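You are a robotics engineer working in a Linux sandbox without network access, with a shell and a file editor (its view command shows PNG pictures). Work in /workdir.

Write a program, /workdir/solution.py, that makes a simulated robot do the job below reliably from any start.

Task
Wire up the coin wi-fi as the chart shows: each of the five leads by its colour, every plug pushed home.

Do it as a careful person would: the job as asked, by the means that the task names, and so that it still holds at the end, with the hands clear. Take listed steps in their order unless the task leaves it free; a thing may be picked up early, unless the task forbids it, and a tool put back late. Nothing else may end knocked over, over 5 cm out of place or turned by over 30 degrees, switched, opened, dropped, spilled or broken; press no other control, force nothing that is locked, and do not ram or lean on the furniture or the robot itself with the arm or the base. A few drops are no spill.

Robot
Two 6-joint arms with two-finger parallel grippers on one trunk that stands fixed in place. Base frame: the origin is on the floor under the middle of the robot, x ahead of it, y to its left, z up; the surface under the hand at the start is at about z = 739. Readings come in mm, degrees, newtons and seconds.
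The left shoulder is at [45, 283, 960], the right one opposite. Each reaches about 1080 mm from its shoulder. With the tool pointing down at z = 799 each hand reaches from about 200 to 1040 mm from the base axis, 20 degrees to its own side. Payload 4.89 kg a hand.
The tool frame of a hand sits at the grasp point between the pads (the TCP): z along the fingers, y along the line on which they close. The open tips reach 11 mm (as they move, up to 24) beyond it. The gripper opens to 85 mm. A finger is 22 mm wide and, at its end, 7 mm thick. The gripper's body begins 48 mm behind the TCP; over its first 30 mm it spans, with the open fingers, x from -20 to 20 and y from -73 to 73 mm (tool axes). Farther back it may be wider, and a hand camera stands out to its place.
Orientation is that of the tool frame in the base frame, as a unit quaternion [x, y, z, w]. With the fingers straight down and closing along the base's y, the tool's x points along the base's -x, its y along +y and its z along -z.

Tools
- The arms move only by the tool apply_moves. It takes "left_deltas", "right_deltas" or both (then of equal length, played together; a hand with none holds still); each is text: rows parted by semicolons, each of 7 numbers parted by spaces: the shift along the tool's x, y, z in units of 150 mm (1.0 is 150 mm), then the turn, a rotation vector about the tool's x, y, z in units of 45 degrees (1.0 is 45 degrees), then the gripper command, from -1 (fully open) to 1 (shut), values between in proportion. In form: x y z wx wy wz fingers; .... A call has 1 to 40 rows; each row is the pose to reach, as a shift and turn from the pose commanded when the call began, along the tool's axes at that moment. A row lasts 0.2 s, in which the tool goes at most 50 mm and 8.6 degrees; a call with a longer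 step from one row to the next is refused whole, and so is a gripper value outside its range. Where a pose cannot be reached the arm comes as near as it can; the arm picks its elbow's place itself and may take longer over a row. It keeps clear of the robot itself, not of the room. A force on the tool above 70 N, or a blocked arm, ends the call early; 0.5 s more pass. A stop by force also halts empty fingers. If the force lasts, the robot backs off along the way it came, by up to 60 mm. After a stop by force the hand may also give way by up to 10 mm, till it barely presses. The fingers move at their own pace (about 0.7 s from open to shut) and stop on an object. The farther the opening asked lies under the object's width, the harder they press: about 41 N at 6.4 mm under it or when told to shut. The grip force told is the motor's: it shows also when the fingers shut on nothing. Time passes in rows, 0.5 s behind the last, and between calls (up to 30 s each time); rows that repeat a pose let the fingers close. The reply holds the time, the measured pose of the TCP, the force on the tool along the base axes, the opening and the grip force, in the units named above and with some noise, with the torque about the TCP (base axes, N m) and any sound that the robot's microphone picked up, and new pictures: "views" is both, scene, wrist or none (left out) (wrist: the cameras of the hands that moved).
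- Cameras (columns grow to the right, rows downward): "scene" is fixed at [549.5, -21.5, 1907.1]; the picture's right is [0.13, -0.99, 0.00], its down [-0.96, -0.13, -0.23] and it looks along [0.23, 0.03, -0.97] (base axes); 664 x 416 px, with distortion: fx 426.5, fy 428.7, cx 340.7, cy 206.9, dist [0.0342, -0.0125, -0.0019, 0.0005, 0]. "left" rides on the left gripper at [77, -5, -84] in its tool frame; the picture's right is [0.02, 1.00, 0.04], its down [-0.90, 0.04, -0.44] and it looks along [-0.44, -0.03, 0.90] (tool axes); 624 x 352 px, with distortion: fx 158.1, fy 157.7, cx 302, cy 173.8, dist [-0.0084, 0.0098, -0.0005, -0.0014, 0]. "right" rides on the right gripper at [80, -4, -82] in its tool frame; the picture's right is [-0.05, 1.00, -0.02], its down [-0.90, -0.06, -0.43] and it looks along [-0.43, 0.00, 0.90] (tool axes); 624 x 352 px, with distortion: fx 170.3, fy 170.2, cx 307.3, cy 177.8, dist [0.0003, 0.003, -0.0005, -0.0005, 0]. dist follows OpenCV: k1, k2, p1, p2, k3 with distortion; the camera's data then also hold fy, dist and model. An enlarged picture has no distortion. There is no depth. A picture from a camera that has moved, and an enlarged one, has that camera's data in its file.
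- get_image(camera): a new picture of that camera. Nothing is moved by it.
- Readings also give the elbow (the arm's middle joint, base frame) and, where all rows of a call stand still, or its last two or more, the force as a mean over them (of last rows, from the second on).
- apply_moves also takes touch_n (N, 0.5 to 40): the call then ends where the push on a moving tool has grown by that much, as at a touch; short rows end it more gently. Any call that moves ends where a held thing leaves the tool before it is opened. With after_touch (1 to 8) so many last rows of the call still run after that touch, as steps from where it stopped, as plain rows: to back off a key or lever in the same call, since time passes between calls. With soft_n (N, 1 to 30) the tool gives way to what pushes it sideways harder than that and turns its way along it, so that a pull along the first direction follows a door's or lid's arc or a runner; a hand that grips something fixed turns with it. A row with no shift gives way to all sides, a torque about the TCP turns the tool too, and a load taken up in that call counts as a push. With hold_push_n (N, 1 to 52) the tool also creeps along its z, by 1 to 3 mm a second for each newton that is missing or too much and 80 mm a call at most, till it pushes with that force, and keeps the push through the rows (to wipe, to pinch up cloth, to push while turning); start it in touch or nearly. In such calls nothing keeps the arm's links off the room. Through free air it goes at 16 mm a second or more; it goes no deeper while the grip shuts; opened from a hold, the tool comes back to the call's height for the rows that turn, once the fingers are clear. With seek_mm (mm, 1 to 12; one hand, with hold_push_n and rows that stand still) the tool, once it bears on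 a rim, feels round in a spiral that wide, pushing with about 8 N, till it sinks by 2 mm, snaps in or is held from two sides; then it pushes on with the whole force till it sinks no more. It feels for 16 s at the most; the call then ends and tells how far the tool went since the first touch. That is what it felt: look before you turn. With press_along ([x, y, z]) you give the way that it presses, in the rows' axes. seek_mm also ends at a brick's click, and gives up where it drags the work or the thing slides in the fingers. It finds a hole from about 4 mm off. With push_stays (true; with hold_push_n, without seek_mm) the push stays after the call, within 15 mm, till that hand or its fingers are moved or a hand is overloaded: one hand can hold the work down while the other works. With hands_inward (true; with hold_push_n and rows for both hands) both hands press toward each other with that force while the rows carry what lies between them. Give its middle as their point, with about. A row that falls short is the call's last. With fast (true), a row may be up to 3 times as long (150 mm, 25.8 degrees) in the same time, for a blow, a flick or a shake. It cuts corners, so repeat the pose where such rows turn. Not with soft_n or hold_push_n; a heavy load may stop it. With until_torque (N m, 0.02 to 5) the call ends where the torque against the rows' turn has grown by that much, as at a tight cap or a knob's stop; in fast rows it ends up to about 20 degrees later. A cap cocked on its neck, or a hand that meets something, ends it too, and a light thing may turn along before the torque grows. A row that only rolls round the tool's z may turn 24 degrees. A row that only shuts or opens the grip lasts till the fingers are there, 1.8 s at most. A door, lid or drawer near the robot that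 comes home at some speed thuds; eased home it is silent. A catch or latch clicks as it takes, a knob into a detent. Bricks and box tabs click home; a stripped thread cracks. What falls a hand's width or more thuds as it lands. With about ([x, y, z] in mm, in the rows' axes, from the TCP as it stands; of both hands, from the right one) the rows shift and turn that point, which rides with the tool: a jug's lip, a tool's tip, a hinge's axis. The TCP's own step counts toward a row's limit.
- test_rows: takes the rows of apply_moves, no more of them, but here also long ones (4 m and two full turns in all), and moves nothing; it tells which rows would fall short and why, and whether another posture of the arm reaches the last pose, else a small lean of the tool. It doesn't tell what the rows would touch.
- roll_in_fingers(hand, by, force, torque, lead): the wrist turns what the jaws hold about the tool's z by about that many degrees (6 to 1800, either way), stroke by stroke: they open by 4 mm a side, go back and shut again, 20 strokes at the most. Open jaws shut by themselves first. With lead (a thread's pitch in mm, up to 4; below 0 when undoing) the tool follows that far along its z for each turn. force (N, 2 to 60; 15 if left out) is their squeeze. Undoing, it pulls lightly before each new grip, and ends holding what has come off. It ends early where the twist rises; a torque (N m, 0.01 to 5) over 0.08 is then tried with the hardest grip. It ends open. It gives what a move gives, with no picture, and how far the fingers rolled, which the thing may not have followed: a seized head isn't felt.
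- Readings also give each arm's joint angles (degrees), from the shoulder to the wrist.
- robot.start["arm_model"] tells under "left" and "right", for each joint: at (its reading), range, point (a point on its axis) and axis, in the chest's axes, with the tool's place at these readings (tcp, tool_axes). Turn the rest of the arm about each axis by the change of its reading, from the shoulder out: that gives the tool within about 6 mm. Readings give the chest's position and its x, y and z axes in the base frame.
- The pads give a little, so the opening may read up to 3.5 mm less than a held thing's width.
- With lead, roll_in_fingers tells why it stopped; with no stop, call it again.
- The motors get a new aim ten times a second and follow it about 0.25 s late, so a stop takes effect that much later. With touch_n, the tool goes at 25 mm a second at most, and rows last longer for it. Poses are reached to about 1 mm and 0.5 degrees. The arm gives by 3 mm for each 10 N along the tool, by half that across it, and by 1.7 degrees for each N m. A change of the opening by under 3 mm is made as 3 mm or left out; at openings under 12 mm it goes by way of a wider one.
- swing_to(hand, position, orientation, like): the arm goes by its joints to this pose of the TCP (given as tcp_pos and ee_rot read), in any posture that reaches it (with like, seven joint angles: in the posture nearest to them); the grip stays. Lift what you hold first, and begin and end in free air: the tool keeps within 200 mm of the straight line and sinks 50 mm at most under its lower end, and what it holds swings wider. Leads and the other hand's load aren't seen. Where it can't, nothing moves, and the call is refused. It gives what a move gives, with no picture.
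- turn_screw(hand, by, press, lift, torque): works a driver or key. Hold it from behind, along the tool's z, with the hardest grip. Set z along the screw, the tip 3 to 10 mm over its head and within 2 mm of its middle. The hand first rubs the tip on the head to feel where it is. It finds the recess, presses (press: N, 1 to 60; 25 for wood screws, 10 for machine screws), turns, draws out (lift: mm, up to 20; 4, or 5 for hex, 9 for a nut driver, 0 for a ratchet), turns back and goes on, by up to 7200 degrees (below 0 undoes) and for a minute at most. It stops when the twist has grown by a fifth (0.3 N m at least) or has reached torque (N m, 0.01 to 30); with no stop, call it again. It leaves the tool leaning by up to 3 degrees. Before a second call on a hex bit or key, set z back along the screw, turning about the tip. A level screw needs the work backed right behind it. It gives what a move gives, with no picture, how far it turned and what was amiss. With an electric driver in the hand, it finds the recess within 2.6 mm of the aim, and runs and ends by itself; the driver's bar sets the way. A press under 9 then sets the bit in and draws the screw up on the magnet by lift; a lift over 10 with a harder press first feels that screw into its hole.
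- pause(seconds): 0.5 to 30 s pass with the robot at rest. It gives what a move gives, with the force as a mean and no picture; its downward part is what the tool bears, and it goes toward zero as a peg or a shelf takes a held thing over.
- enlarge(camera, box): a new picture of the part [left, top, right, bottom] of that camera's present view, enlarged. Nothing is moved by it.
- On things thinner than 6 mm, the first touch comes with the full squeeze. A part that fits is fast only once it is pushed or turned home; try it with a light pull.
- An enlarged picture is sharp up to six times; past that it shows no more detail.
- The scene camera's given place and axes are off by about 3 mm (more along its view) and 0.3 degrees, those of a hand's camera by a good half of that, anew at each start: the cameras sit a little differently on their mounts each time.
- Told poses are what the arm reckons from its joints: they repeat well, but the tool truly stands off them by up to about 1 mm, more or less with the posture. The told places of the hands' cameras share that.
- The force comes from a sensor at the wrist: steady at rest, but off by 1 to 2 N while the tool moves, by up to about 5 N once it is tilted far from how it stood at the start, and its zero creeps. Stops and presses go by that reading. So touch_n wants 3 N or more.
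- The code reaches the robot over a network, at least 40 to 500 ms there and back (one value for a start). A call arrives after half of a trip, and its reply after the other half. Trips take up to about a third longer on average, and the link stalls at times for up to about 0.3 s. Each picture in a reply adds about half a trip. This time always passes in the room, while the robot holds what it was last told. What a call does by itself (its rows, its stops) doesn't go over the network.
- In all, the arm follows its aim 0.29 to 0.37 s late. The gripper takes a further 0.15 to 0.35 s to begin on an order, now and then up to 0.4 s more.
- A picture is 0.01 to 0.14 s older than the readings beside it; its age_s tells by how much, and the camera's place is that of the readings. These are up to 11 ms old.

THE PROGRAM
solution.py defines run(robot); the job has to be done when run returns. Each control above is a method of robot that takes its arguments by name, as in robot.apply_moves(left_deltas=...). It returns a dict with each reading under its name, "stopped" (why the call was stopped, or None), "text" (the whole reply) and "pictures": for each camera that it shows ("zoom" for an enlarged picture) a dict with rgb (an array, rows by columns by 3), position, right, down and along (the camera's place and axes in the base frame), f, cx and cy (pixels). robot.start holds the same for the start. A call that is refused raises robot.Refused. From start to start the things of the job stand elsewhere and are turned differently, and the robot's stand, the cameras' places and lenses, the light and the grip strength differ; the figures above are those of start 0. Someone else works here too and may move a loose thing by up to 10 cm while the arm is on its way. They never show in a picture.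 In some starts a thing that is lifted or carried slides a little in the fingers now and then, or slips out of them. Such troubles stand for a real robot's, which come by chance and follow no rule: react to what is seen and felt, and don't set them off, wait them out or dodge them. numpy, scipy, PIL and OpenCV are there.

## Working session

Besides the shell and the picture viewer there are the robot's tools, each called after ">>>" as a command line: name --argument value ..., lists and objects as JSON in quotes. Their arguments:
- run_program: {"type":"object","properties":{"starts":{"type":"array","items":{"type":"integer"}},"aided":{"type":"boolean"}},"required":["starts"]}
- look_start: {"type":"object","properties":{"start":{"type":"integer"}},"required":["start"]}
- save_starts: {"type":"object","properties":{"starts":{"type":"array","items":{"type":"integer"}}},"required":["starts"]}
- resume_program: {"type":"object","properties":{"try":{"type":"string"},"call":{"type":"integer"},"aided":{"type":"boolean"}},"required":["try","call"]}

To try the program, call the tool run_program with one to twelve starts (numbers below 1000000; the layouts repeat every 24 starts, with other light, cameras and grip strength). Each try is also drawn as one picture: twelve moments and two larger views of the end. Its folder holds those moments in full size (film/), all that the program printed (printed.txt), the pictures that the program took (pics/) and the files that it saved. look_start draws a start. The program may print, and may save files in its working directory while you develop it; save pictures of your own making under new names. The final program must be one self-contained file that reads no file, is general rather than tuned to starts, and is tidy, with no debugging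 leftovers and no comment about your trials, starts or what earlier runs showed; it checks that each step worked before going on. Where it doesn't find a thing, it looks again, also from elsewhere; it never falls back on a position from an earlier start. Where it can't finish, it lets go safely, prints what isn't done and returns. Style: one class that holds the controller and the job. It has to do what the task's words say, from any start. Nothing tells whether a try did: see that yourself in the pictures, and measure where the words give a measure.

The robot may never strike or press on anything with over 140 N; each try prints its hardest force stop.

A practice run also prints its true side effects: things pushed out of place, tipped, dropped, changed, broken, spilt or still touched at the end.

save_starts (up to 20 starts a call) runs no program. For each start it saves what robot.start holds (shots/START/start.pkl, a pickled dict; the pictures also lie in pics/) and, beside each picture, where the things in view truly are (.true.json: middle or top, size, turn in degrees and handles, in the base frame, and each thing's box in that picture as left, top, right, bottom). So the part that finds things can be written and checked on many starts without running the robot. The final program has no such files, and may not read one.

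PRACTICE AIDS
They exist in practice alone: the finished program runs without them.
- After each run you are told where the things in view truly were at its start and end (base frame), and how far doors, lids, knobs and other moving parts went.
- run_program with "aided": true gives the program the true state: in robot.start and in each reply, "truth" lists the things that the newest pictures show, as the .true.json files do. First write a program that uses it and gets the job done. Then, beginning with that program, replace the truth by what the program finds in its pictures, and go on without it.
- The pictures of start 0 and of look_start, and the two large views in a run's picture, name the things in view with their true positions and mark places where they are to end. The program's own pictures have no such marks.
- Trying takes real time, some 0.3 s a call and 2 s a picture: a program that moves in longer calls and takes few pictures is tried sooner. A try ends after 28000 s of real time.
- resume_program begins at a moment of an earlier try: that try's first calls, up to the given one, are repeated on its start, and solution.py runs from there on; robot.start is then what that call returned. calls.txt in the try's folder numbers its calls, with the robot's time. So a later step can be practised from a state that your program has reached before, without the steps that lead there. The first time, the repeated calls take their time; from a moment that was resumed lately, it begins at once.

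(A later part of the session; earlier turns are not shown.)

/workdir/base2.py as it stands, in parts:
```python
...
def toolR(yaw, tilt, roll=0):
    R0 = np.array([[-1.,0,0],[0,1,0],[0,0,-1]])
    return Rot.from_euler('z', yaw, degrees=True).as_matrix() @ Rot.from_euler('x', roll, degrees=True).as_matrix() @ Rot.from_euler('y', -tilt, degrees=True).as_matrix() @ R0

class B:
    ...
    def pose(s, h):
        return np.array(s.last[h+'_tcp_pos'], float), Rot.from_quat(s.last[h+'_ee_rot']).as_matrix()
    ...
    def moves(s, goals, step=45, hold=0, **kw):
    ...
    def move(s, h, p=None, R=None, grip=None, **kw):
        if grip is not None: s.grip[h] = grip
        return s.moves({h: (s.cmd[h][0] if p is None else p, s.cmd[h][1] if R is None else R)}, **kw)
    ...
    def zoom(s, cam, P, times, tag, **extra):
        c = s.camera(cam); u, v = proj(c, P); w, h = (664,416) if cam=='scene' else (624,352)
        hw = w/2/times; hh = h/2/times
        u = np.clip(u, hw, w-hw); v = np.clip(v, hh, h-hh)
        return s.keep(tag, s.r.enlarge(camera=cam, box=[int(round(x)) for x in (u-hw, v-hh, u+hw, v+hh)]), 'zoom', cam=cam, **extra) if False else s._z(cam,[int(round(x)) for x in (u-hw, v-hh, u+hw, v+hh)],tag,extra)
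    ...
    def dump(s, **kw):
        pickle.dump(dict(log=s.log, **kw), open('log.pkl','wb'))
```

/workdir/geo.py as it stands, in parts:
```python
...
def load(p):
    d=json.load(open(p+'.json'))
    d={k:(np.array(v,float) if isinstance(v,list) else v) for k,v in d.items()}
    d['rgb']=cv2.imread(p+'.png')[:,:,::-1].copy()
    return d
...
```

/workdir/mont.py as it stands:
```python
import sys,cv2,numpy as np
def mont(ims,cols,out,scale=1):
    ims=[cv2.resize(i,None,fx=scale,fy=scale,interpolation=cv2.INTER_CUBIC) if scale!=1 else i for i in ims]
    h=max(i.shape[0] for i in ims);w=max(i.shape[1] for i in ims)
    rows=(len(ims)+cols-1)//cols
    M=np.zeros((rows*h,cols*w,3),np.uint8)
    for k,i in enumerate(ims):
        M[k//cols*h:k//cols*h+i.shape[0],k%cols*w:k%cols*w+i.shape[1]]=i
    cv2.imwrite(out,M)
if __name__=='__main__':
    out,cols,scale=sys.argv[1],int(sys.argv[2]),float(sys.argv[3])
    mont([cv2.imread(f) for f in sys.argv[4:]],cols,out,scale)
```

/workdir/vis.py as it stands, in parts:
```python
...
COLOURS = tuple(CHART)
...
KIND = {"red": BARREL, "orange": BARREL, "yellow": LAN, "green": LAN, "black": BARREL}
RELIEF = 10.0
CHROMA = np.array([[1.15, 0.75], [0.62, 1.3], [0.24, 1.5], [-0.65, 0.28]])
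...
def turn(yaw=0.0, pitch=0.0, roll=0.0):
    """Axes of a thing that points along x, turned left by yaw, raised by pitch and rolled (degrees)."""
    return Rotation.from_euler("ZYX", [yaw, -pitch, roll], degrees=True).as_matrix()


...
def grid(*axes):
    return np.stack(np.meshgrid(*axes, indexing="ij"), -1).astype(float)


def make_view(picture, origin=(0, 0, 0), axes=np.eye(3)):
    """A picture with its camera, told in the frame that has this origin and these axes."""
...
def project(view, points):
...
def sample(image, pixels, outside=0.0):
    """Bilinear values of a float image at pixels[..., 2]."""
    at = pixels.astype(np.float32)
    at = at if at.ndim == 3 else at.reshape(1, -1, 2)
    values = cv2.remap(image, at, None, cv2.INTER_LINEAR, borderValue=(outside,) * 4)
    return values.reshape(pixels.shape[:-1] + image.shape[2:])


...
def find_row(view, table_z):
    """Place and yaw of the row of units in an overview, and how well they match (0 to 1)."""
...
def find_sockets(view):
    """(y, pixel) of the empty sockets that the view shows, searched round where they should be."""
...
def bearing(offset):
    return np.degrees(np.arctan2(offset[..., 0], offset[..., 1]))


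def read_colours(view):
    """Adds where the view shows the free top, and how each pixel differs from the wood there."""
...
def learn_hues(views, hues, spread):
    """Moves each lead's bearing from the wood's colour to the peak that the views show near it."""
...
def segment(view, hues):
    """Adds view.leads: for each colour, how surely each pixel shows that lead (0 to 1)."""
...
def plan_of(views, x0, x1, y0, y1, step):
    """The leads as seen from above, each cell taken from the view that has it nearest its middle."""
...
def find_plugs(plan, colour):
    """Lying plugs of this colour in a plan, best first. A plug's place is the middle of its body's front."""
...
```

View /workdir/runs/007_start25/film.png

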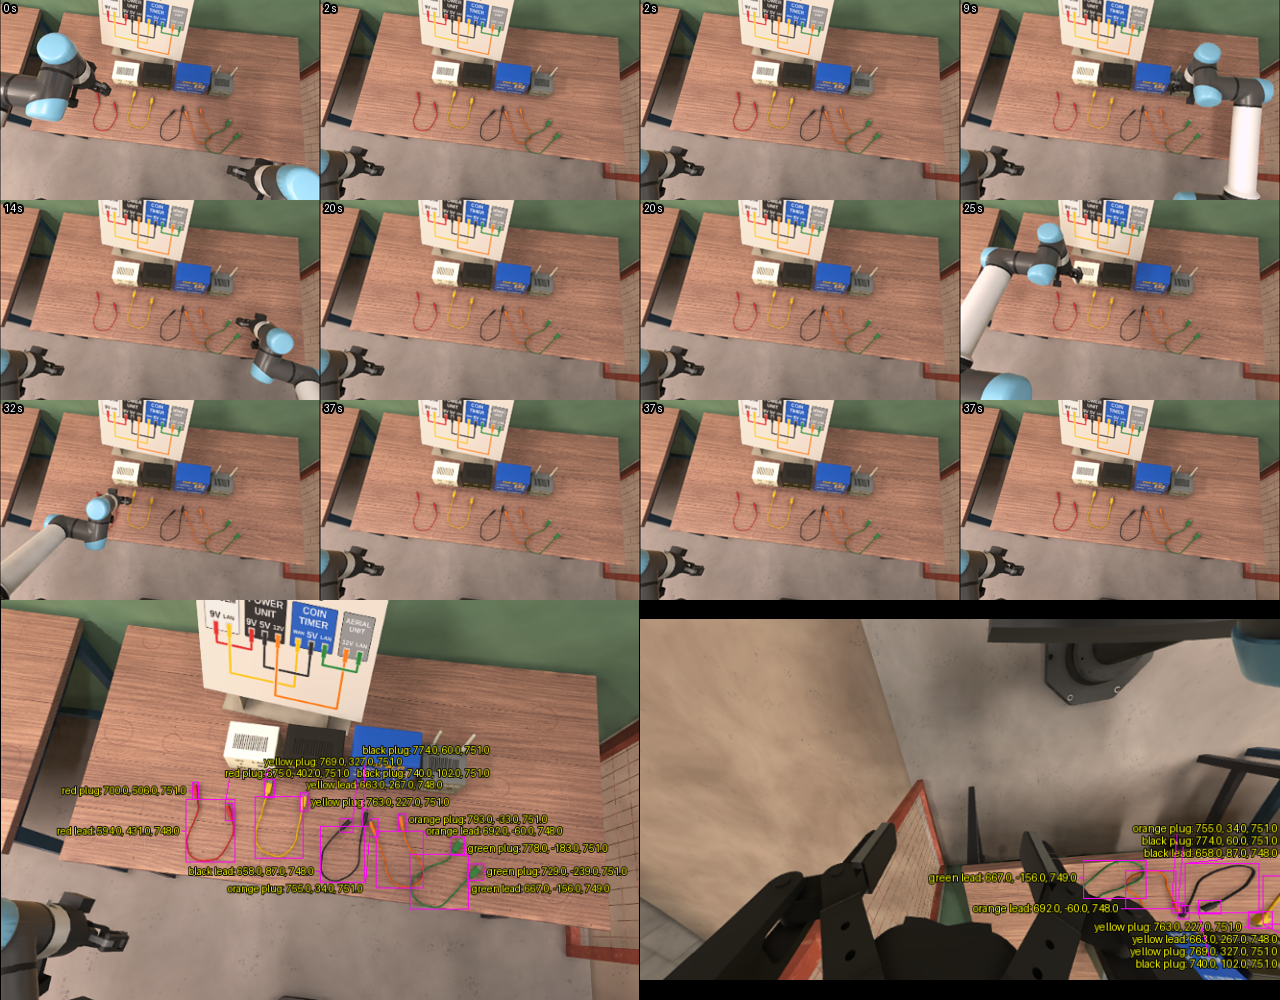

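```bash
cd /workdir && python t4.py 2>&1 | grep -v '^   ' ; python - <<'E'
import pickle
s=pickle.load(open('/workdir/shots/0/start.pkl','rb'))
print(s.keys()); print(s['arm_model']); 
E
cat shots/0/pics/*scene*.true.json | head -c 2500
```

```text
start25 [ 62.  18.  -2. -91.] [ 2.  2.  0. -1.] r 0.93 0.92 o 0.93 0.93 y 0.98 0.96 g 0.98 0.97 b 0.74 0.68 3.6s
start27 [ 63.  19.  -2. -92.] [ 1.  3.  0. -1.] r 0.93!(12,2) 0.87!(11,-5) o 0.97 0.95 0.31!(29,-178) y 0.99 0.99 g 0.94 0.90 b 0.58 0.54 3.4s
start29 [  88.   28.   -5. -115.] [0. 2. 2. 5.] r 0.96 0.84 o 0.97 0.96 0.31!(35,170) y 0.99 0.98 g 0.97 0.93 b 0.76 0.67 3.3s
start30 [ 70.  25.   2. -98.] [6. 7. 2. 1.] r 0.93 0.93 o 0.98 0.97 y 0.96 0.95 g 0.95 0.94 b 0.62 0.60 3.3s
start31 [ 70.  22.  -1. -99.] [-1.  0. -2. -2.] r 0.93 0.86 o 0.90!(10,-1) 0.88!(12,-2) 0.47!(30,-171) 0.46!(110,178) y 0.81!(11,-2) 0.81 0.42!(16,-22) 0.33!(6,28) g 0.78!(16,-12) 0.77!(18,-8) 0.70 0.69 b 0.74 0.63!(10,-3) 3.4s
start32 [  95.   36.   -3. -120.] [-2. -1.  0.  4.] r 0.94 0.93 o 0.96 0.91 y 0.99 0.97 g 0.94 0.94 b 0.69 0.65 3.3s
start34 [  74.   21.   -4. -104.] [-4. -5. -1.  0.] r 0.96 0.90 o 0.97 0.96 0.43!(33,-167) 0.40!(113,13) y 0.94 0.92 g 0.78!(11,3) 0.75!(14,9) 0.67 0.43!(4,-17) b 0.66 0.63 3.4s
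start38 [ 64.  17.  -5. -94.] [5. 4. 2. 4.] r 0.97!(11,2) 0.96!(10,0) o 0.94!(11,-1) 0.94!(10,-2) y 0.99!(12,0) 0.96!(12,-4) g 0.93!(11,4) 0.92 b 0.68!(10,0) 0.65!(11,0) 3.5s
start40 [ 70.  26.   3. -98.] [-6. -1.  1. -3.] r 0.86 0.86 o 0.98 0.93 y 0.99 0.98 g 0.93 0.90 b 0.77 0.72 3.4s
start42 [ 68.  24.   2. -96.] [-9. -4. -3. -2.] r 0.95 0.94 o 0.98 0.93 0.36!(30,-176) y 0.99 0.98 g 0.95 0.94 b 0.71 0.62 3.4s
start44 [ 60.  17.  -3. -89.] [13. 10.  4.  5.] r 0.98 0.96 o 0.99 0.95 0.31!(27,172) y 0.99 0.97 g 0.97 0.95 b 0.67 0.62 3.5s
start45 [  81.   30.    2. -110.] [-6. -6. -2. -2.] r 0.97 0.95 o 0.98 0.98 0.31!(33,-170) y 0.99 0.97 g 0.98 0.92 b 0.75 0.63 3.7s
dict_keys(['stopped', 'text', 't', 'left_tcp_pos', 'left_ee_rot', 'left_ft_force', 'left_moment', 'left_grip_width', 'left_gripper_force', 'left_joint angles', 'left_elbow', 'right_tcp_pos', 'right_ee_rot', 'right_ft_force', 'right_moment', 'right_grip_width', 'right_gripper_force', 'right_joint angles', 'right_elbow', 'chest position', 'chest axes', 'pictures', 'arm_model'])
{'left': {'at': [6.12, 6.58, 0.0, 82.67, 89.25, 89.99, 6.07], 'range': [[-170.0, 170.0], [-95.0, 112.0], [0.0, 0.0], [2.0, 164.0], [-66.0, 273.0], [-170.0, 170.0], [-175.0, 175.0]], 'point': [[60.0, 420.0, 0.0], [45.3, 282.8, 0.0], [45.3, 282.8, 0.0], [107.7, 407.8, 422.2], [497.4, 366.0, 427.3], [483.9, 239.8, 427.3], [583.3, 229.1, 327.3]], 'axis': [[0.0, 0.0, -1.0], [0.1067, 0.9943, 0.0], [0.0, 0.0, 0.0], [0.1067, 0.9943, 0.0], [-0.1067, -0.9943, 0.0], [0.9943, -0.1067, 0.0001], [0.0, 0.0002, 1.0]], 'slides': [False, False, False, False, False, False, False], 'tcp': [583.3, 229.1, 185.3], 'tool_axes': [[-1.0, 0.001, 0.0], [0.001, 1.0, -0.0002], [0.0, -0.0002, -1.0]]}, 'right': {'at': [5.96, -3.76, 0.0, 96.73, 92.94, 90.04, 5.98], 'range':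 [[-170.0, 170.0], [-95.0, 112.0], [0.0, 0.0], [2.0, 164.0], [-66.0, 273.0], [-170.0, 170.0], [-175.0, 175.0]], 'point': [[60.0, -420.0, 0.0], [45.7, -282.7, 0.0], [45.7, -282.7, 0.0], [31.6, -415.9, 424.1], [420.9, -375.3, 403.8], [407.7, -249.0, 403.8], [507.1, -238.7, 303.7]], 'axis': [[0.0, 0.0, 1.0], [-0.1039, 0.9946, 0.0], [0.0, 0.0, 0.0], [-0.1039, 0.9946, 0.0], [0.1039, -0.9946, 0.0], [-0.9946, -0.1039, 0.0006], [-0.0005, -0.0007, -1.0]], 'slides': [False, False, False, False, False, False, False], 'tcp': [507.0, -238.8, 161.6], 'tool_axes': [[-1.0, 0.0004, 0.0005], [0.0004, 1.0, -0.0007], [-0.0005, -0.0007, -1.0]]}}
{"time_s": 0.0, "things": [{"name": "red lead", "centre": [671.0, 235.0, 742.0], "corners": [[757.0, 281.0, 745.0], [615.0, 256.0, 741.0], [624.0, 194.0, 741.0], [743.0, 211.0, 745.0]], "top_z": 745.0, "box": [236, 218, 270, 276]}, {"name": "red plug", "centre": [779.0, 286.0, 745.0], "size": [12.0, 12.0, 48.0], "yaw": -77.0, "tilt": 90, "foot_top_z": [739.0, 751.0], "box": [238, 202, 243, 218]}, {"name": "red plug", "centre": [764.0, 218.0, 745.0], "size": [12.0, 12.0, 48.0], "yaw": -69.0, "tilt": 90, "foot_top_z": [739.0, 751.0], "box": [261, 210, 267, 226]}, {"name": "yellow lead", "centre": [720.0, 73.0, 742.0], "corners": [[676.0, 118.0, 741.0], [667.0, 54.0, 741.0], [809.0, 48.0, 745.0], [809.0, 48.0, 745.0]], "top_z": 745.0, "box": [294, 211, 329, 264]}, {"name": "yellow plug", "centre": [812.0, 86.0, 745.0], "size": [15.0, 12.0, 51.0], "yaw": -95.0, "tilt": 90, "foot_top_z": [739.0, 751.0], "box": [310, 199, 318, 217]}, {"name": "yellow plug", "centre": [832.0, 50.0, 745.0], "size": [15.0, 12.0, 51.0], "yaw": -86.0, "tilt": 90, "foot_top_z": [739.0, 751.0], "box": [325, 193, 331, 211]}, {"name": "black lead", "centre": [683.0, -108.0, 745.0],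 "corners": [[742.0, -42.0, 745.0], [624.0, -101.0, 743.0], [654.0, -155.0, 745.0], [758.0, -107.0, 746.0]], "top_z": 760.0, "box": [356, 236, 397, 287]}, {"name": "black plug", "centre": [760.0, -29.0, 745.0], "size": [12.0, 12.0, 48.0], "yaw": -55.0, "tilt": 90, "foot_top_z": [739.0, 751.0], "box": [348, 224, 357, 239]}, {"name": "black plug", "centre": [776.0, -95.0, 746.0], "size": [12.0, 12.0, 48.0], "yaw": -55.0, "tilt": 88, "foot_top_z": [738.0, 753.0], "box": [372, 221, 382, 237]}, {"name": "orange lead", "centre": [655.0, -193.0, 744.0], "corners": [[616.0, -149.0, 741.0], [600.0, -218.0, 745.0], [726.0, -254.0, 745.0], [743.0, -159.0, 746.0]], "top_z": 746.0, "box": [388, 244, 434, 302]}, {"name": "orange plug", "centre": [765.0, -162.0, 746.0], "size": [12.0, 12.0, 48.0], "yaw": -99.0, "tilt": 88, "foot_top_z": [739.0, 753.0], "box": [397, 228, 405, 245]}, {"name": "orange plug", "centre": [748.0, -258.0, 745.0], "size": [12.0, 12.0, 48.0], "yaw": -101.0, "tilt": 90, "foot_top_z": [738.0, 752.0], "box": [432, 239, 439, 256]}, {"name": "green lead", "centre": [665.0, -290.0, 743.0], "corners": [[657.0, -231.0, 744.0], [606.0, -290.0, 741.0], [677.0, -377.0, 745.0], [760.0, -322.0, 745.0]], "top_z": 747.0, "box": [422, 245, 478, 303]}, {"name": "green plug", "centre": [776.0, -339.0, 745.0], "size": [1
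```

View /workdir/v/a.png

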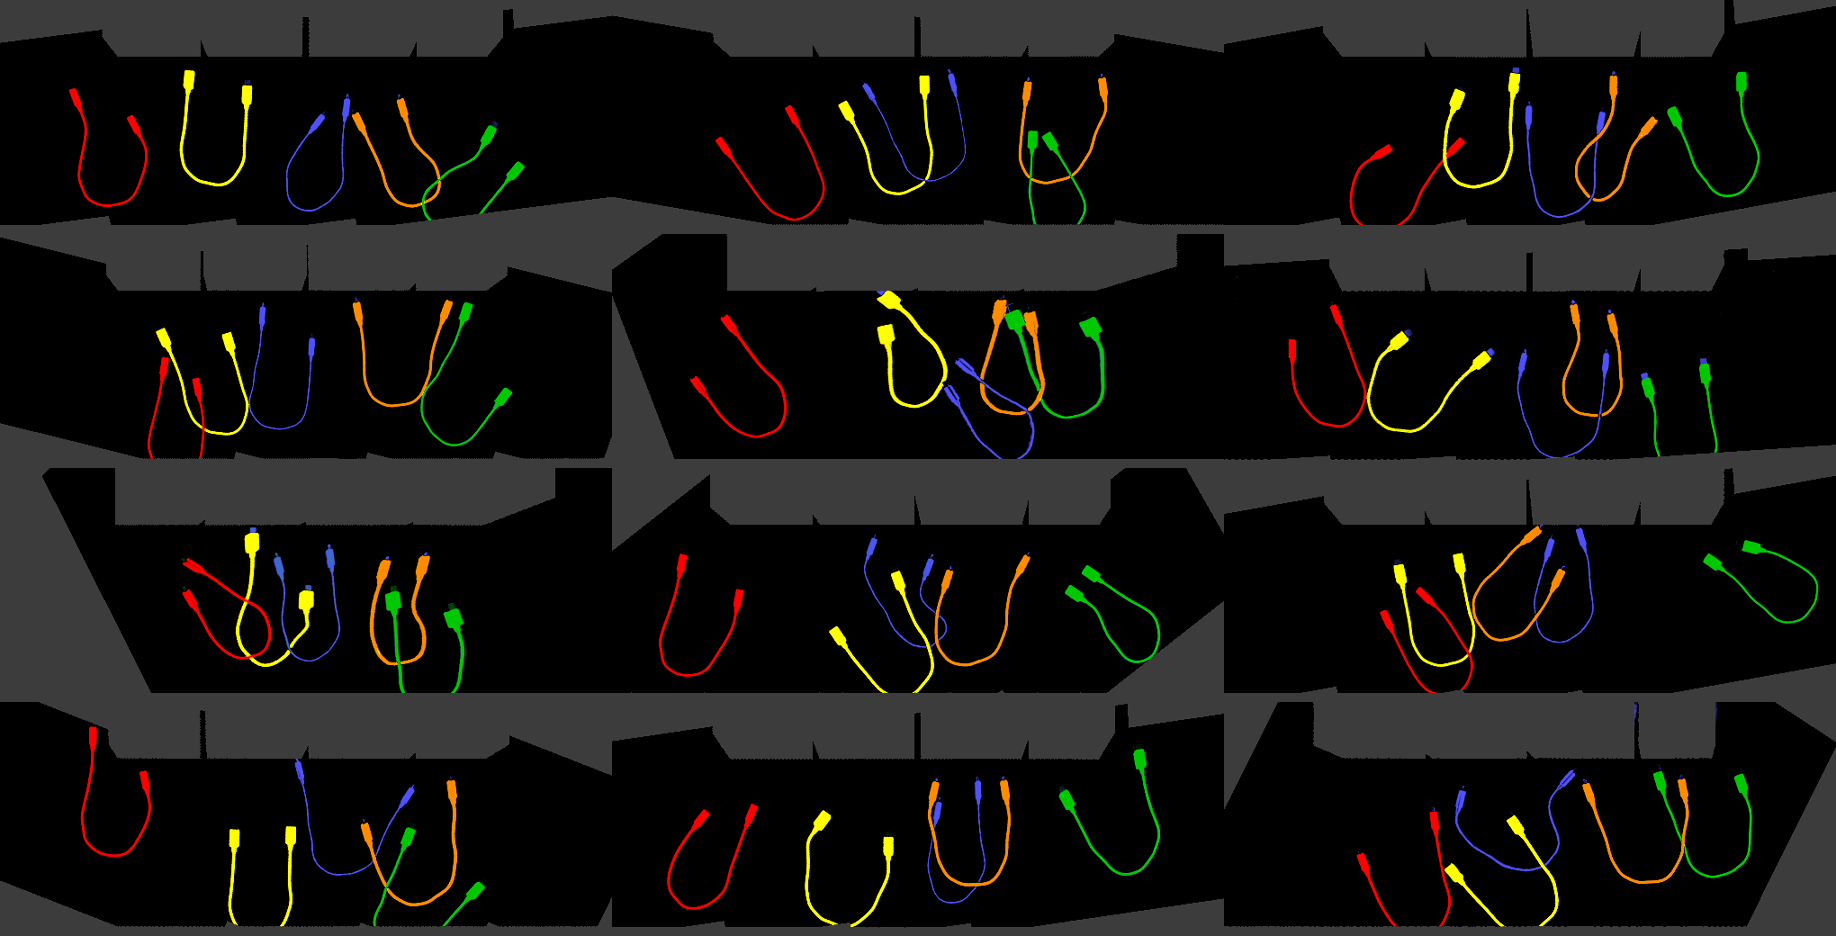

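```bash
cd /workdir && for r in 004 005 006; do echo $r; ls runs/${r}_start0/pics | grep png | tr '\n' ' '; echo; cut -c1-150 runs/${r}_start0/calls.txt | head -40; done
```

```text
004
000_left.png 000_right.png 000_scene.png 002_right.png 003_zoom.png 006_right.png 007_zoom.png 009_right.png 010_zoom.png 011_right.png 013_zoom.png 014_right.png 015_zoom.png 017_right.png 018_zoom.png 020_right.png 021_zoom.png 022_right.png 023_zoom.png 036_left.png 
1 3.0 s apply_moves
2 3.4 s get_image
3 3.9 s enlarge
4 6.5 s apply_moves
5 6.8 s get_image
6 7.3 s enlarge
7 10.6 s apply_moves
8 10.9 s get_image
9 11.4 s enlarge
10 11.9 s get_image
11 12.5 s enlarge
12 13.0 s get_image
13 13.5 s enlarge
14 16.1 s apply_moves
15 16.5 s get_image
16 17.0 s enlarge
17 17.5 s get_image
18 18.0 s enlarge
19 18.6 s get_image
20 19.1 s enlarge
21 21.8 s apply_moves
22 24.0 s apply_moves
23 26.1 s apply_moves
24 27.6 s pause
25 29.3 s apply_moves
26 31.9 s apply_moves
27 33.3 s pause
28 34.6 s apply_moves
29 36.9 s apply_moves
30 37.3 s get_image
005
000_left.png 000_right.png 000_scene.png 001_scene.png 004_right.png 010_right.png 010_scene.png 011_zoom.png 012_scene.png 013_right.png 013_scene.png 014_zoom.png 015_scene.png 017_right.png 017_scene.png 018_scene.png 019_scene.png 022_right.png 028_right.png 028_scene.png 029_zoom.png 030_scene.png 031_right.png 031_scene.png 032_zoom.png 033_scene.png 035_right.png 035_scene.png 036_scene.png 
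1 0.2 s get_image
2 3.4 s apply_moves
3 4.9 s apply_moves
4 6.3 s apply_moves
5 8.2 s apply_moves
6 9.8 s apply_moves
7 11.3 s apply_moves
8 12.7 s apply_moves
9 13.4 s enlarge
10 13.9 s get_image
11 20.4 s apply_moves
12 21.1 s enlarge
13 21.6 s get_image
14 24.0 s apply_moves
15 25.4 s apply_moves
16 26.1 s get_image
17 26.6 s get_image
18 29.1 s apply_moves
19 30.7 s apply_moves
20 32.0 s apply_moves
21 34.0 s apply_moves
22 35.5 s apply_moves
23 37.9 s apply_moves
24 39.3 s apply_moves
25 40.0 s enlarge
26 40.5 s get_image
27 49.7 s apply_moves
28 50.4 s enlarge
29 50.9 s get_image
30 53.3 s apply_moves
31 54.6 s apply_moves
32 55.4 s get_image
006
011_right.png 011_scene.png 014_scene.png 019_scene.png 029_scene.png 
1 0.2 s get_image
2 3.4 s apply_moves
3 4.9 s apply_moves
4 6.3 s apply_moves
5 8.2 s apply_moves
6 9.8 s apply_moves
7 11.3 s apply_moves
8 12.7 s apply_moves
9 14.2 s apply_moves
10 16.6 s apply_moves
11 16.9 s get_image
12 18.2 s apply_moves
13 19.4 s apply_moves
14 30.1 s apply_moves
15 30.5 s get_image
16 31.8 s apply_moves
17 33.0 s apply_moves
18 34.1 s apply_moves
19 35.3 s apply_moves
20 36.4 s apply_moves
21 37.6 s apply_moves
22 38.8 s apply_moves
23 39.9 s apply_moves
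24 40.3 s get_image
```

```bash
cd /workdir && P=runs/005_start0/pics && python mont.py v/a.png 2 1 $P/010_right.png $P/011_zoom.png $P/028_right.png $P/029_zoom.png $P/014_zoom.png $P/032_zoom.png
```

```text
(no output)
```

View /workdir/v/a.png

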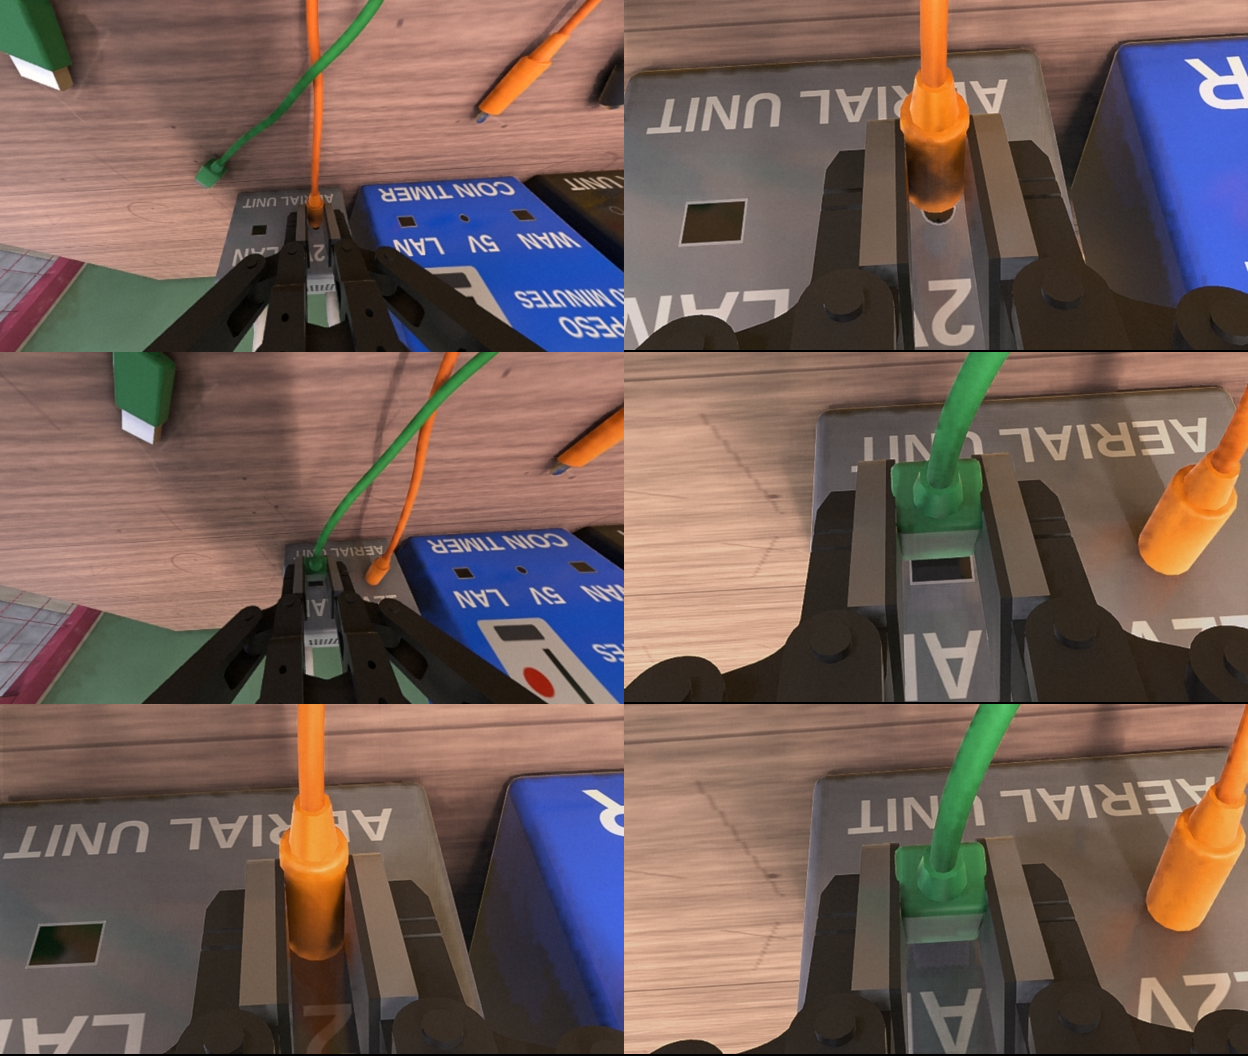

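```bash
cd /workdir && cut -c1-420 runs/006_start0/printed.txt | tail -32
```

```text
right to [ 818.7 -288.6  815.3] at [811.4, -287.6, 814.9] F [-0.9, -1.0, -0.8] M [0.1, -0.14, 0.03] w 11.7 stopped in row 8 (right hand): the force on the tool changed by as much as was asked; the commanded pose now lies on the row's line, as far along as the tool got t 16.6
touch at 6.661079762302428 24.90358927515119
    orange plug [765.0, -160.0, 746.0] -102.0 88 [737.0, 754.0]
    orange plug [819.0, -288.0, 793.0] -98.0 90 [786.0, 800.0]
right to [ 804.8 -286.7  815.3] at [805.0, -286.3, 816.0] F [-0.4, -0.8, -0.3] M [0.08, -0.07, 0.04] w 11.7 None t 18.2
right to [ 808.  -285.1  809.3] at [808.0, -284.9, 808.8] F [-0.3, -0.5, -0.4] M [0.05, -0.04, 0.02] w 11.7 None t 19.4
t: 30.1
right_tcp_pos: [817.4, -288.9, 807.5]
right_ee_rot: [0.062, 0.976, -0.007, 0.209]
right_ft_force: [-1.6, 0.4, -1.4]
right_mean force: [-7.62, 0.38, -1.63]
right_moment: [0.03, -0.1, 0.0]
right_grip_width: 12.0
right_gripper_force: 40.7
right_joint angles: [0.6, 43.7, 0.0, 91.7, 159.5, 92.5, 7.3]
right_elbow: [354.0, -409.9, 1267.0]
right joints allow a turn about the tool's z of: [160.0, -180.0]
the right tool went since the first touch: [2.5, -2.4, -0.3]
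stopped in row 3 (right hand): it sank and bears again, or is held from two sides; the commanded pose is now the measured one
rel [12.78199705 -0.46962904  0.2       ] 24.139407282756462
    orange plug [765.0, -160.0, 746.0] -102.0 88 [737.0, 754.0]
    orange plug [825.0, -289.0, 785.0] -95.0 87 [777.0, 794.0]
[12.76842549 -0.37055425  0.2       ] 24.1434255872593 [-3.8, -0.3, 0.3] [0.01, -0.03, -0.03] None
[12.96657506 -0.34341114  0.3       ] 23.78374185614344 [-10.3, 0.9, 1.7] [0.03, -0.02, 0.0] None
[13.05207829 -0.2307648   0.3       ] 23.55965378433603 [-12.9, 0.5, 1.7] [0.03, 0.06, -0.02] None
[14.15547247 -0.18055245  0.2       ] 23.557001963831482 [-13.8, 2.1, 1.5] [0.01, 0.1, -0.02] None
[16.4341925   0.13159337  0.2       ] 23.449005466222506 [-13.7, 1.0, 1.3] [0.11, 0.11, 0.0] snap
[16.73141685  0.17230804  0.1       ] 23.449005466222506 [-16.7, 1.6, 1.7] [0.11, 0.15, -0.01] None
[16.91599486  0.29852594  0.1       ] 23.200176365151222 [-20.6, 1.5, 2.2] [0.1, 0.23, -0.03] None
[17.22679077  0.24016582 -0.3       ] 22.977285191842512 [-23.4, 2.8, 2.2] [0.14, 0.27, 0.01] None
    orange plug [765.0, -160.0, 746.0] -102.0 88 [737.0, 754.0]
    orange plug [829.0, -289.0, 785.0] -97.0 88 [777.0, 793.0]
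```

```bash
cd /workdir && cat > t5.py <<'E'
import pickle,glob,cv2,numpy as np,time,sys
from mont import mont
from vis import *
np.set_printoptions(suppress=True,precision=1,linewidth=200)
ims=[]
for f in sorted(glob.glob('runs/007_*/log.pkl')):
    d=pickle.load(open(f,'rb'));T=[t for t in d['truth'] if 'plug' in t['name']]
    z=np.median([t['centre'][2] for t in T])-6
    q,_=find_row(make_view(d['log'][0]['pic']),740)
    o=np.r_[q[:2],740];A=turn(q[2]);s=f[9:16]+f' z={z}'
    for h in ('left','right'):
        obs=[]
        for e in d['log']:
            if e['tag']=='face' and e['camname']==h:
                F=find_sockets(make_view(e['pic'],o,A));im=e['pic']['rgb'][:,:,::-1].copy()
                for y,px in F: obs.append((make_view(e['pic']),y,px));cv2.circle(im,tuple(int(v) for v in px),14,(0,255,0),1)
                ims.append(im)
        def res(p): return np.concatenate([project(v,p[:3]+turn(p[3])@[0,y,45])-px for v,y,px in obs])
        r=least_squares(res,np.r_[o,q[2]],loss='soft_l1')
        s+=f' | {h} n={len(obs)} {r.x-np.r_[q[:2],z,q[2]]} max {abs(r.fun).max():.1f}'
    print(s)
mont(ims[:16],4,'v/a.png',0.6)
E
python t5.py
```

```text
start25 z=745.0 | left n=5 [-0.3 -7.2 -2.3 -0. ] max 0.7 | right n=4 [ 1.8 -4.4 -3.8 -0. ] max 0.3
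start27 z=736.0 | left n=5 [-1.6 -8.1 -1.2 -0. ] max 0.4 | right n=3 [ 1.4 -7.9  2.  -0.1] max 0.5
start29 z=745.0 | left n=6 [ 3.7 -7.7 -1.3 -0.1] max 0.2 | right n=5 [ 2.7 -4.8  2.5 -0. ] max 0.6
start30 z=745.0 | left n=5 [-3.3 -4.8 -0.5  0.1] max 0.4 | right n=6 [-4.9 -4.4 -1.6 -0.2] max 0.4
start31 z=736.0 | left n=7 [ 7.9 -6.9 -0.2  0.2] max 1.2 | right n=5 [ 2.9 -4.7  0.9  0.5] max 0.6
start32 z=733.0 | left n=6 [ 6.8 -5.7  0.3  0.5] max 0.6 | right n=5 [ 5.  -5.5  1.5  0.2] max 0.5
start34 z=745.0 | left n=4 [  3.4 -14.3   1.7   0.9] max 0.5 | right n=1 [  1.4 -14.8  -3.5   4.1] max 0.0
start38 z=740.0 | left n=5 [12.2 -5.7  0.2 -0.2] max 0.5 | right n=2 [14.6 -3.5 -0.6 -0.5] max 0.0
start40 z=734.0 | left n=5 [ 1.4 -9.3  3.2  0.1] max 0.6 | right n=1 [ 2.8 -6.7 -1.   4.6] max 0.0
start42 z=739.0 | left n=8 [ 4.3 -8.2  1.7 -0.2] max 0.6 | right n=6 [-0.2 -5.8 -1.4 -0.6] max 0.6
start44 z=738.0 | left n=6 [ 1.8 -0.1  2.1  0.3] max 0.7 | right n=4 [ 4.   2.6  1.9 -0.4] max 0.8
start45 z=742.0 | left n=5 [ 6.2 -3.1  0.2 -0.2] max 0.7 | right n=5 [ 7.  -4.   0.1 -0.1] max 0.6
```

View /workdir/v/a.png

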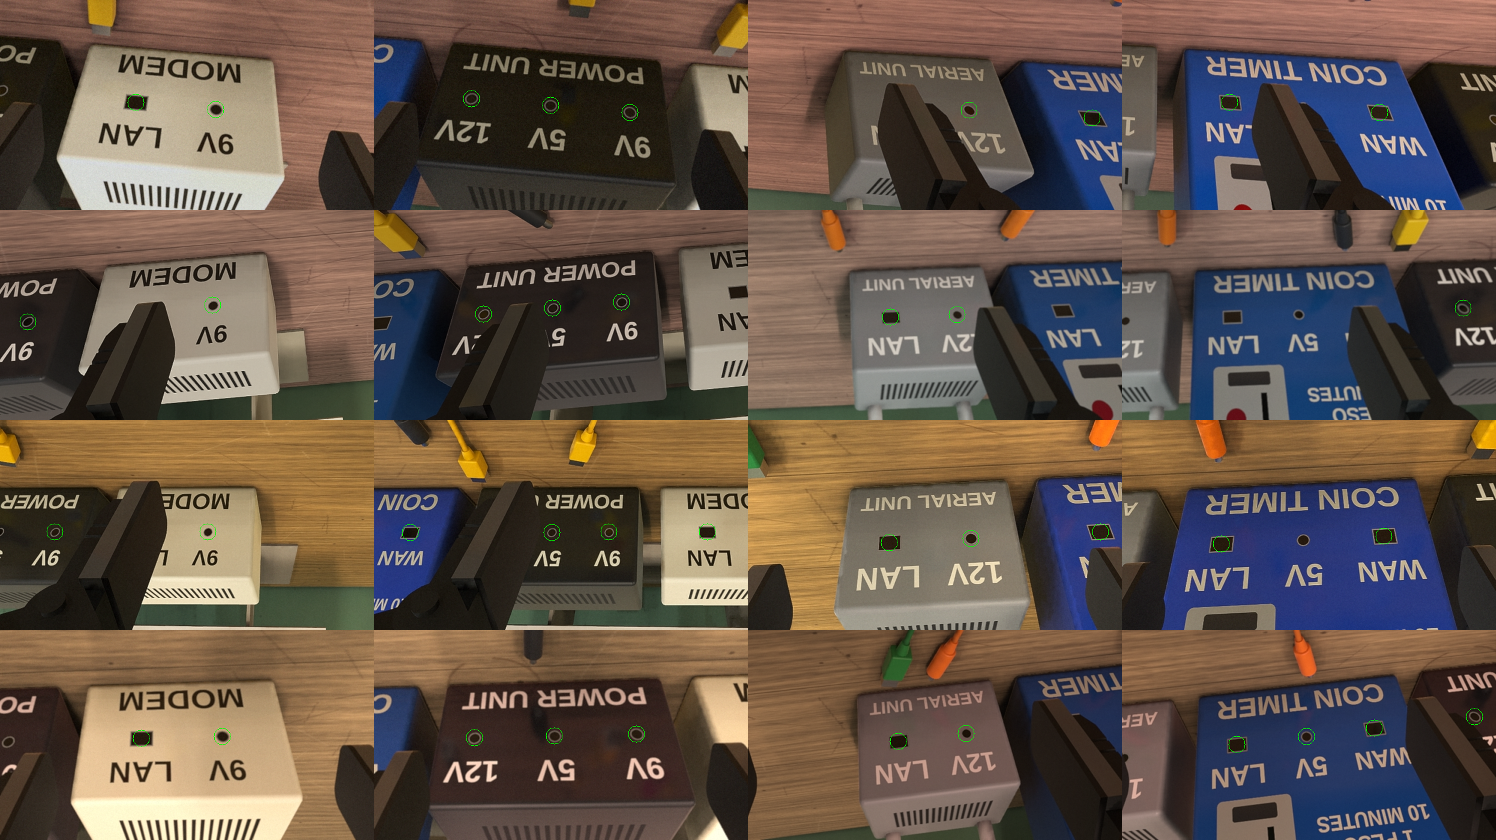

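```bash
cd /workdir && cat >> vis.py <<'E'


def read_plan(plan, layer, points):
    """Values of one of a plan's layers at points[..., 3] of the top."""
    return sample(layer, ((points - plan.cells[0, 0]) / plan.step)[..., 1::-1])


def trace_cord(plan, plug, length):
    """(point, yaw toward the plug) every 5 mm along the cord behind a plug, as far as the plan shows it."""
    own = cv2.GaussianBlur(plan.leads[COLOURS.index(plug.colour)], (0, 0), 1.2 / plan.step)
    yaw = plug.yaw
    point = plug.place - turn(yaw)[:, 0] * (KIND[plug.colour].length + RELIEF)
    bends, ahead, path = np.arange(-40, 41, 4), np.array([5, 8, 11, 15, 20]), []
    while len(path) * 5 < length:
        angles = np.radians(yaw + bends)
        back = -np.c_[np.cos(angles), np.sin(angles), 0 * angles]
        fit = read_plan(plan, own, point + back[:, None] * ahead[:, None]) @ (1 / ahead) / (1 / ahead).sum()
        best = np.argmax(fit - 0.002 * abs(bends))
        if fit[best] < 0.1:
            break
        yaw, point = yaw + bends[best], point + 5 * back[best]
        path.append((point, yaw))
    return path
E
cat > t6.py <<'E'
import pickle,glob,cv2,numpy as np,time,sys
from vis import *
np.set_printoptions(suppress=True,precision=1,linewidth=200)
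for f in sorted(glob.glob('runs/007_*/log.pkl')):
    d=pickle.load(open(f,'rb'));T=[t for t in d['truth'] if 'plug' in t['name']]
    z=np.median([t['centre'][2] for t in T])-6
    q,_=find_row(make_view(d['log'][0]['pic']),z)
    o=np.r_[q[:2],z];A=turn(q[2])
    V=[read_colours(make_view(e['pic'],o,A)) for e in d['log'] if e['tag']=='tile']
    h=learn_hues(V,bearing(CHROMA-np.mean([v.wood for v in V],0)),8)
    for v in V: segment(v,h)
    plan=plan_of(V,-300,90,-420,600,1.5);s=f[9:16]
    for c in COLOURS:
        P=find_plugs(plan,c)[:2];L=[]
        for a,b in (P,P[::-1]):
            path=trace_cord(plan,a,500);end=b.place-turn(b.yaw)[:,0]*(KIND[c].length+10)
            D=[np.linalg.norm(p-end) for p,_ in path];k=int(np.argmin(D)) if D else 0
            L.append(5*(k+1) if D and D[k]<6 else -len(path)*5)
        s+=f' {c[0]}{L}'
    print(s)
E
python t6.py
```

```text
start25 r[335, 335] o[330, 330] y[335, 335] g[-170, -70] b[335, 335]
start27 r[340, 340] o[335, 335] y[335, 335] g[-130, -115] b[340, 340]
start29 r[-125, -140] o[335, 335] y[340, 340] g[340, 340] b[335, 335]
start30 r[-130, -90] o[335, 335] y[335, 335] g[335, 335] b[335, 335]
start31 r[330, 330] o[340, 340] y[330, 330] g[335, 335] b[-195, -110]
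start32 r[340, 340] o[335, 335] y[335, 335] g[-90, -110] b[335, 335]
start34 r[330, 330] o[330, 330] y[320, 320] g[-130, -105] b[330, 330]
start38 r[335, 335] o[330, 330] y[-185, -100] g[335, 335] b[330, 330]
start40 r[-125, -160] o[335, 335] y[340, 340] g[335, 335] b[340, 340]
start42 r[335, 335] o[335, 335] y[-130, -120] g[-55, -135] b[335, 335]
start44 r[335, 335] o[335, 335] y[-130, -180] g[340, 340] b[-315, 0]
start45 r[-95, -155] o[330, 330] y[-95, -175] g[335, 335] b[330, 330]
```

```bash
cd /workdir && cat > solution.py <<'E'
import sys; sys.path.insert(0,'/workdir')
from base2 import *
import io,contextlib
def run(robot):
  with contextlib.redirect_stdout(io.StringIO()):
    b = B(robot)
    Rr = toolR(90, 64)
    b.moves({'left':([600,200,1000],toolR(0,0)),'right':([600,-250,1020],Rr)},hold=2)
    for yaw,o in ((0,28),(-80,28),(-80,12)):
        b.move('left',None,toolR(yaw,0),grip=1-2*o/85,hold=6)
        b.zoom('right',[600,200,1110],1.3,'g',tool=b.pose('left'))
    b.dump()
E
```

```text
(no output)
```

>>> run_program --starts '[0]' --aided true

```text
start 0: the program ran to its end; ended at 16 s after 7 calls; force stops 0; side effects: none; picture: runs/009_start0/film.png
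truly, at the start (base frame, mm): red lead middle [671.0, 235.0, 742.0]; red plug middle [779.0, 286.0, 745.0], turned -77.0 degrees; red plug middle [764.0, 218.0, 745.0], turned -69.0 degrees; yellow lead middle [720.0, 73.0, 742.0]; yellow plug middle [812.0, 86.0, 745.0], turned -95.0 degrees; yellow plug middle [832.0, 50.0, 745.0], turned -86.0 degrees; black lead middle [683.0, -108.0, 745.0]; black plug middle [760.0, -29.0, 745.0], turned -55.0 degrees; black plug middle [776.0, -95.0, 746.0], turned -55.0 degrees; orange lead middle [655.0, -193.0, 744.0]; orange plug middle [765.0, -162.0, 746.0], turned -99.0 degrees; orange plug middle [748.0, -258.0, 745.0], turned -101.0 degrees; green lead middle [665.0, -290.0, 743.0]; green plug middle [776.0, -339.0, 745.0], turned -137.0 degrees; green plug middle [696.0, -392.0, 745.0], turned -129.0 degrees
truly, at the end (base frame, mm): red lead middle [671.0, 235.0, 742.0]; red plug middle [779.0, 286.0, 745.0], turned -77.0 degrees; red plug middle [764.0, 218.0, 745.0], turned -69.0 degrees; yellow lead middle [720.0, 73.0, 742.0]; yellow plug middle [812.0, 86.0, 745.0], turned -95.0 degrees; yellow plug middle [832.0, 50.0, 745.0], turned -86.0 degrees; black lead middle [683.0, -108.0, 745.0]; black plug middle [760.0, -29.0, 745.0], turned -55.0 degrees; black plug middle [776.0, -95.0, 746.0], turned -55.0 degrees; orange lead middle [655.0, -193.0, 744.0]; orange plug middle [765.0, -162.0, 746.0], turned -99.0 degrees; orange plug middle [748.0, -258.0, 745.0], turned -101.0 degrees; green lead middle [665.0, -290.0, 743.0]; green plug middle [776.0, -339.0, 745.0], turned -137.0 degrees; green plug middle [696.0, -392.0, 745.0], turned -129.0 degrees
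```

```bash
cd /workdir && cat > t7.py <<'E'
import pickle,cv2,numpy as np
from vis import *
from mont import mont
d=pickle.load(open('runs/009_start0/log.pkl','rb'));ims=[]
for e in d['log']:
    p,R=e['tool'];v=make_view(e['pic'],p,R);print(v.eye.round())
    a=np.arange(-130,130,.5);z=np.arange(-230,40,.5)
    P=grid(z,a);side=abs(v.eye[1])>abs(v.eye[0])
    Q=np.stack([P[...,1],0*P[...,0],P[...,0]] if side else [0*P[...,0],P[...,1],P[...,0]],-1)
    im=np.clip((sample(v.rgb.astype(np.float32),project(v,Q))/255)**0.6*255,0,255).astype(np.uint8)[:,:,::-1].copy()
    for t in range(-120,130,20): cv2.line(im,(int((t+130)*2),0),(int((t+130)*2),540),(0,255,255) if t%100==0 else (0,140,0),1)
    for t in range(-220,40,20): cv2.line(im,(0,int((t+230)*2)),(520,int((t+230)*2)),(0,255,255) if t%100==0 else (0,140,0),1)
    ims.append(im)
mont(ims,3,'v/a.png',1)
E
python t7.py
```

```text
[  -5. -558.   17.]
[-550.  -95.   18.]
[-550.  -95.   18.]
```

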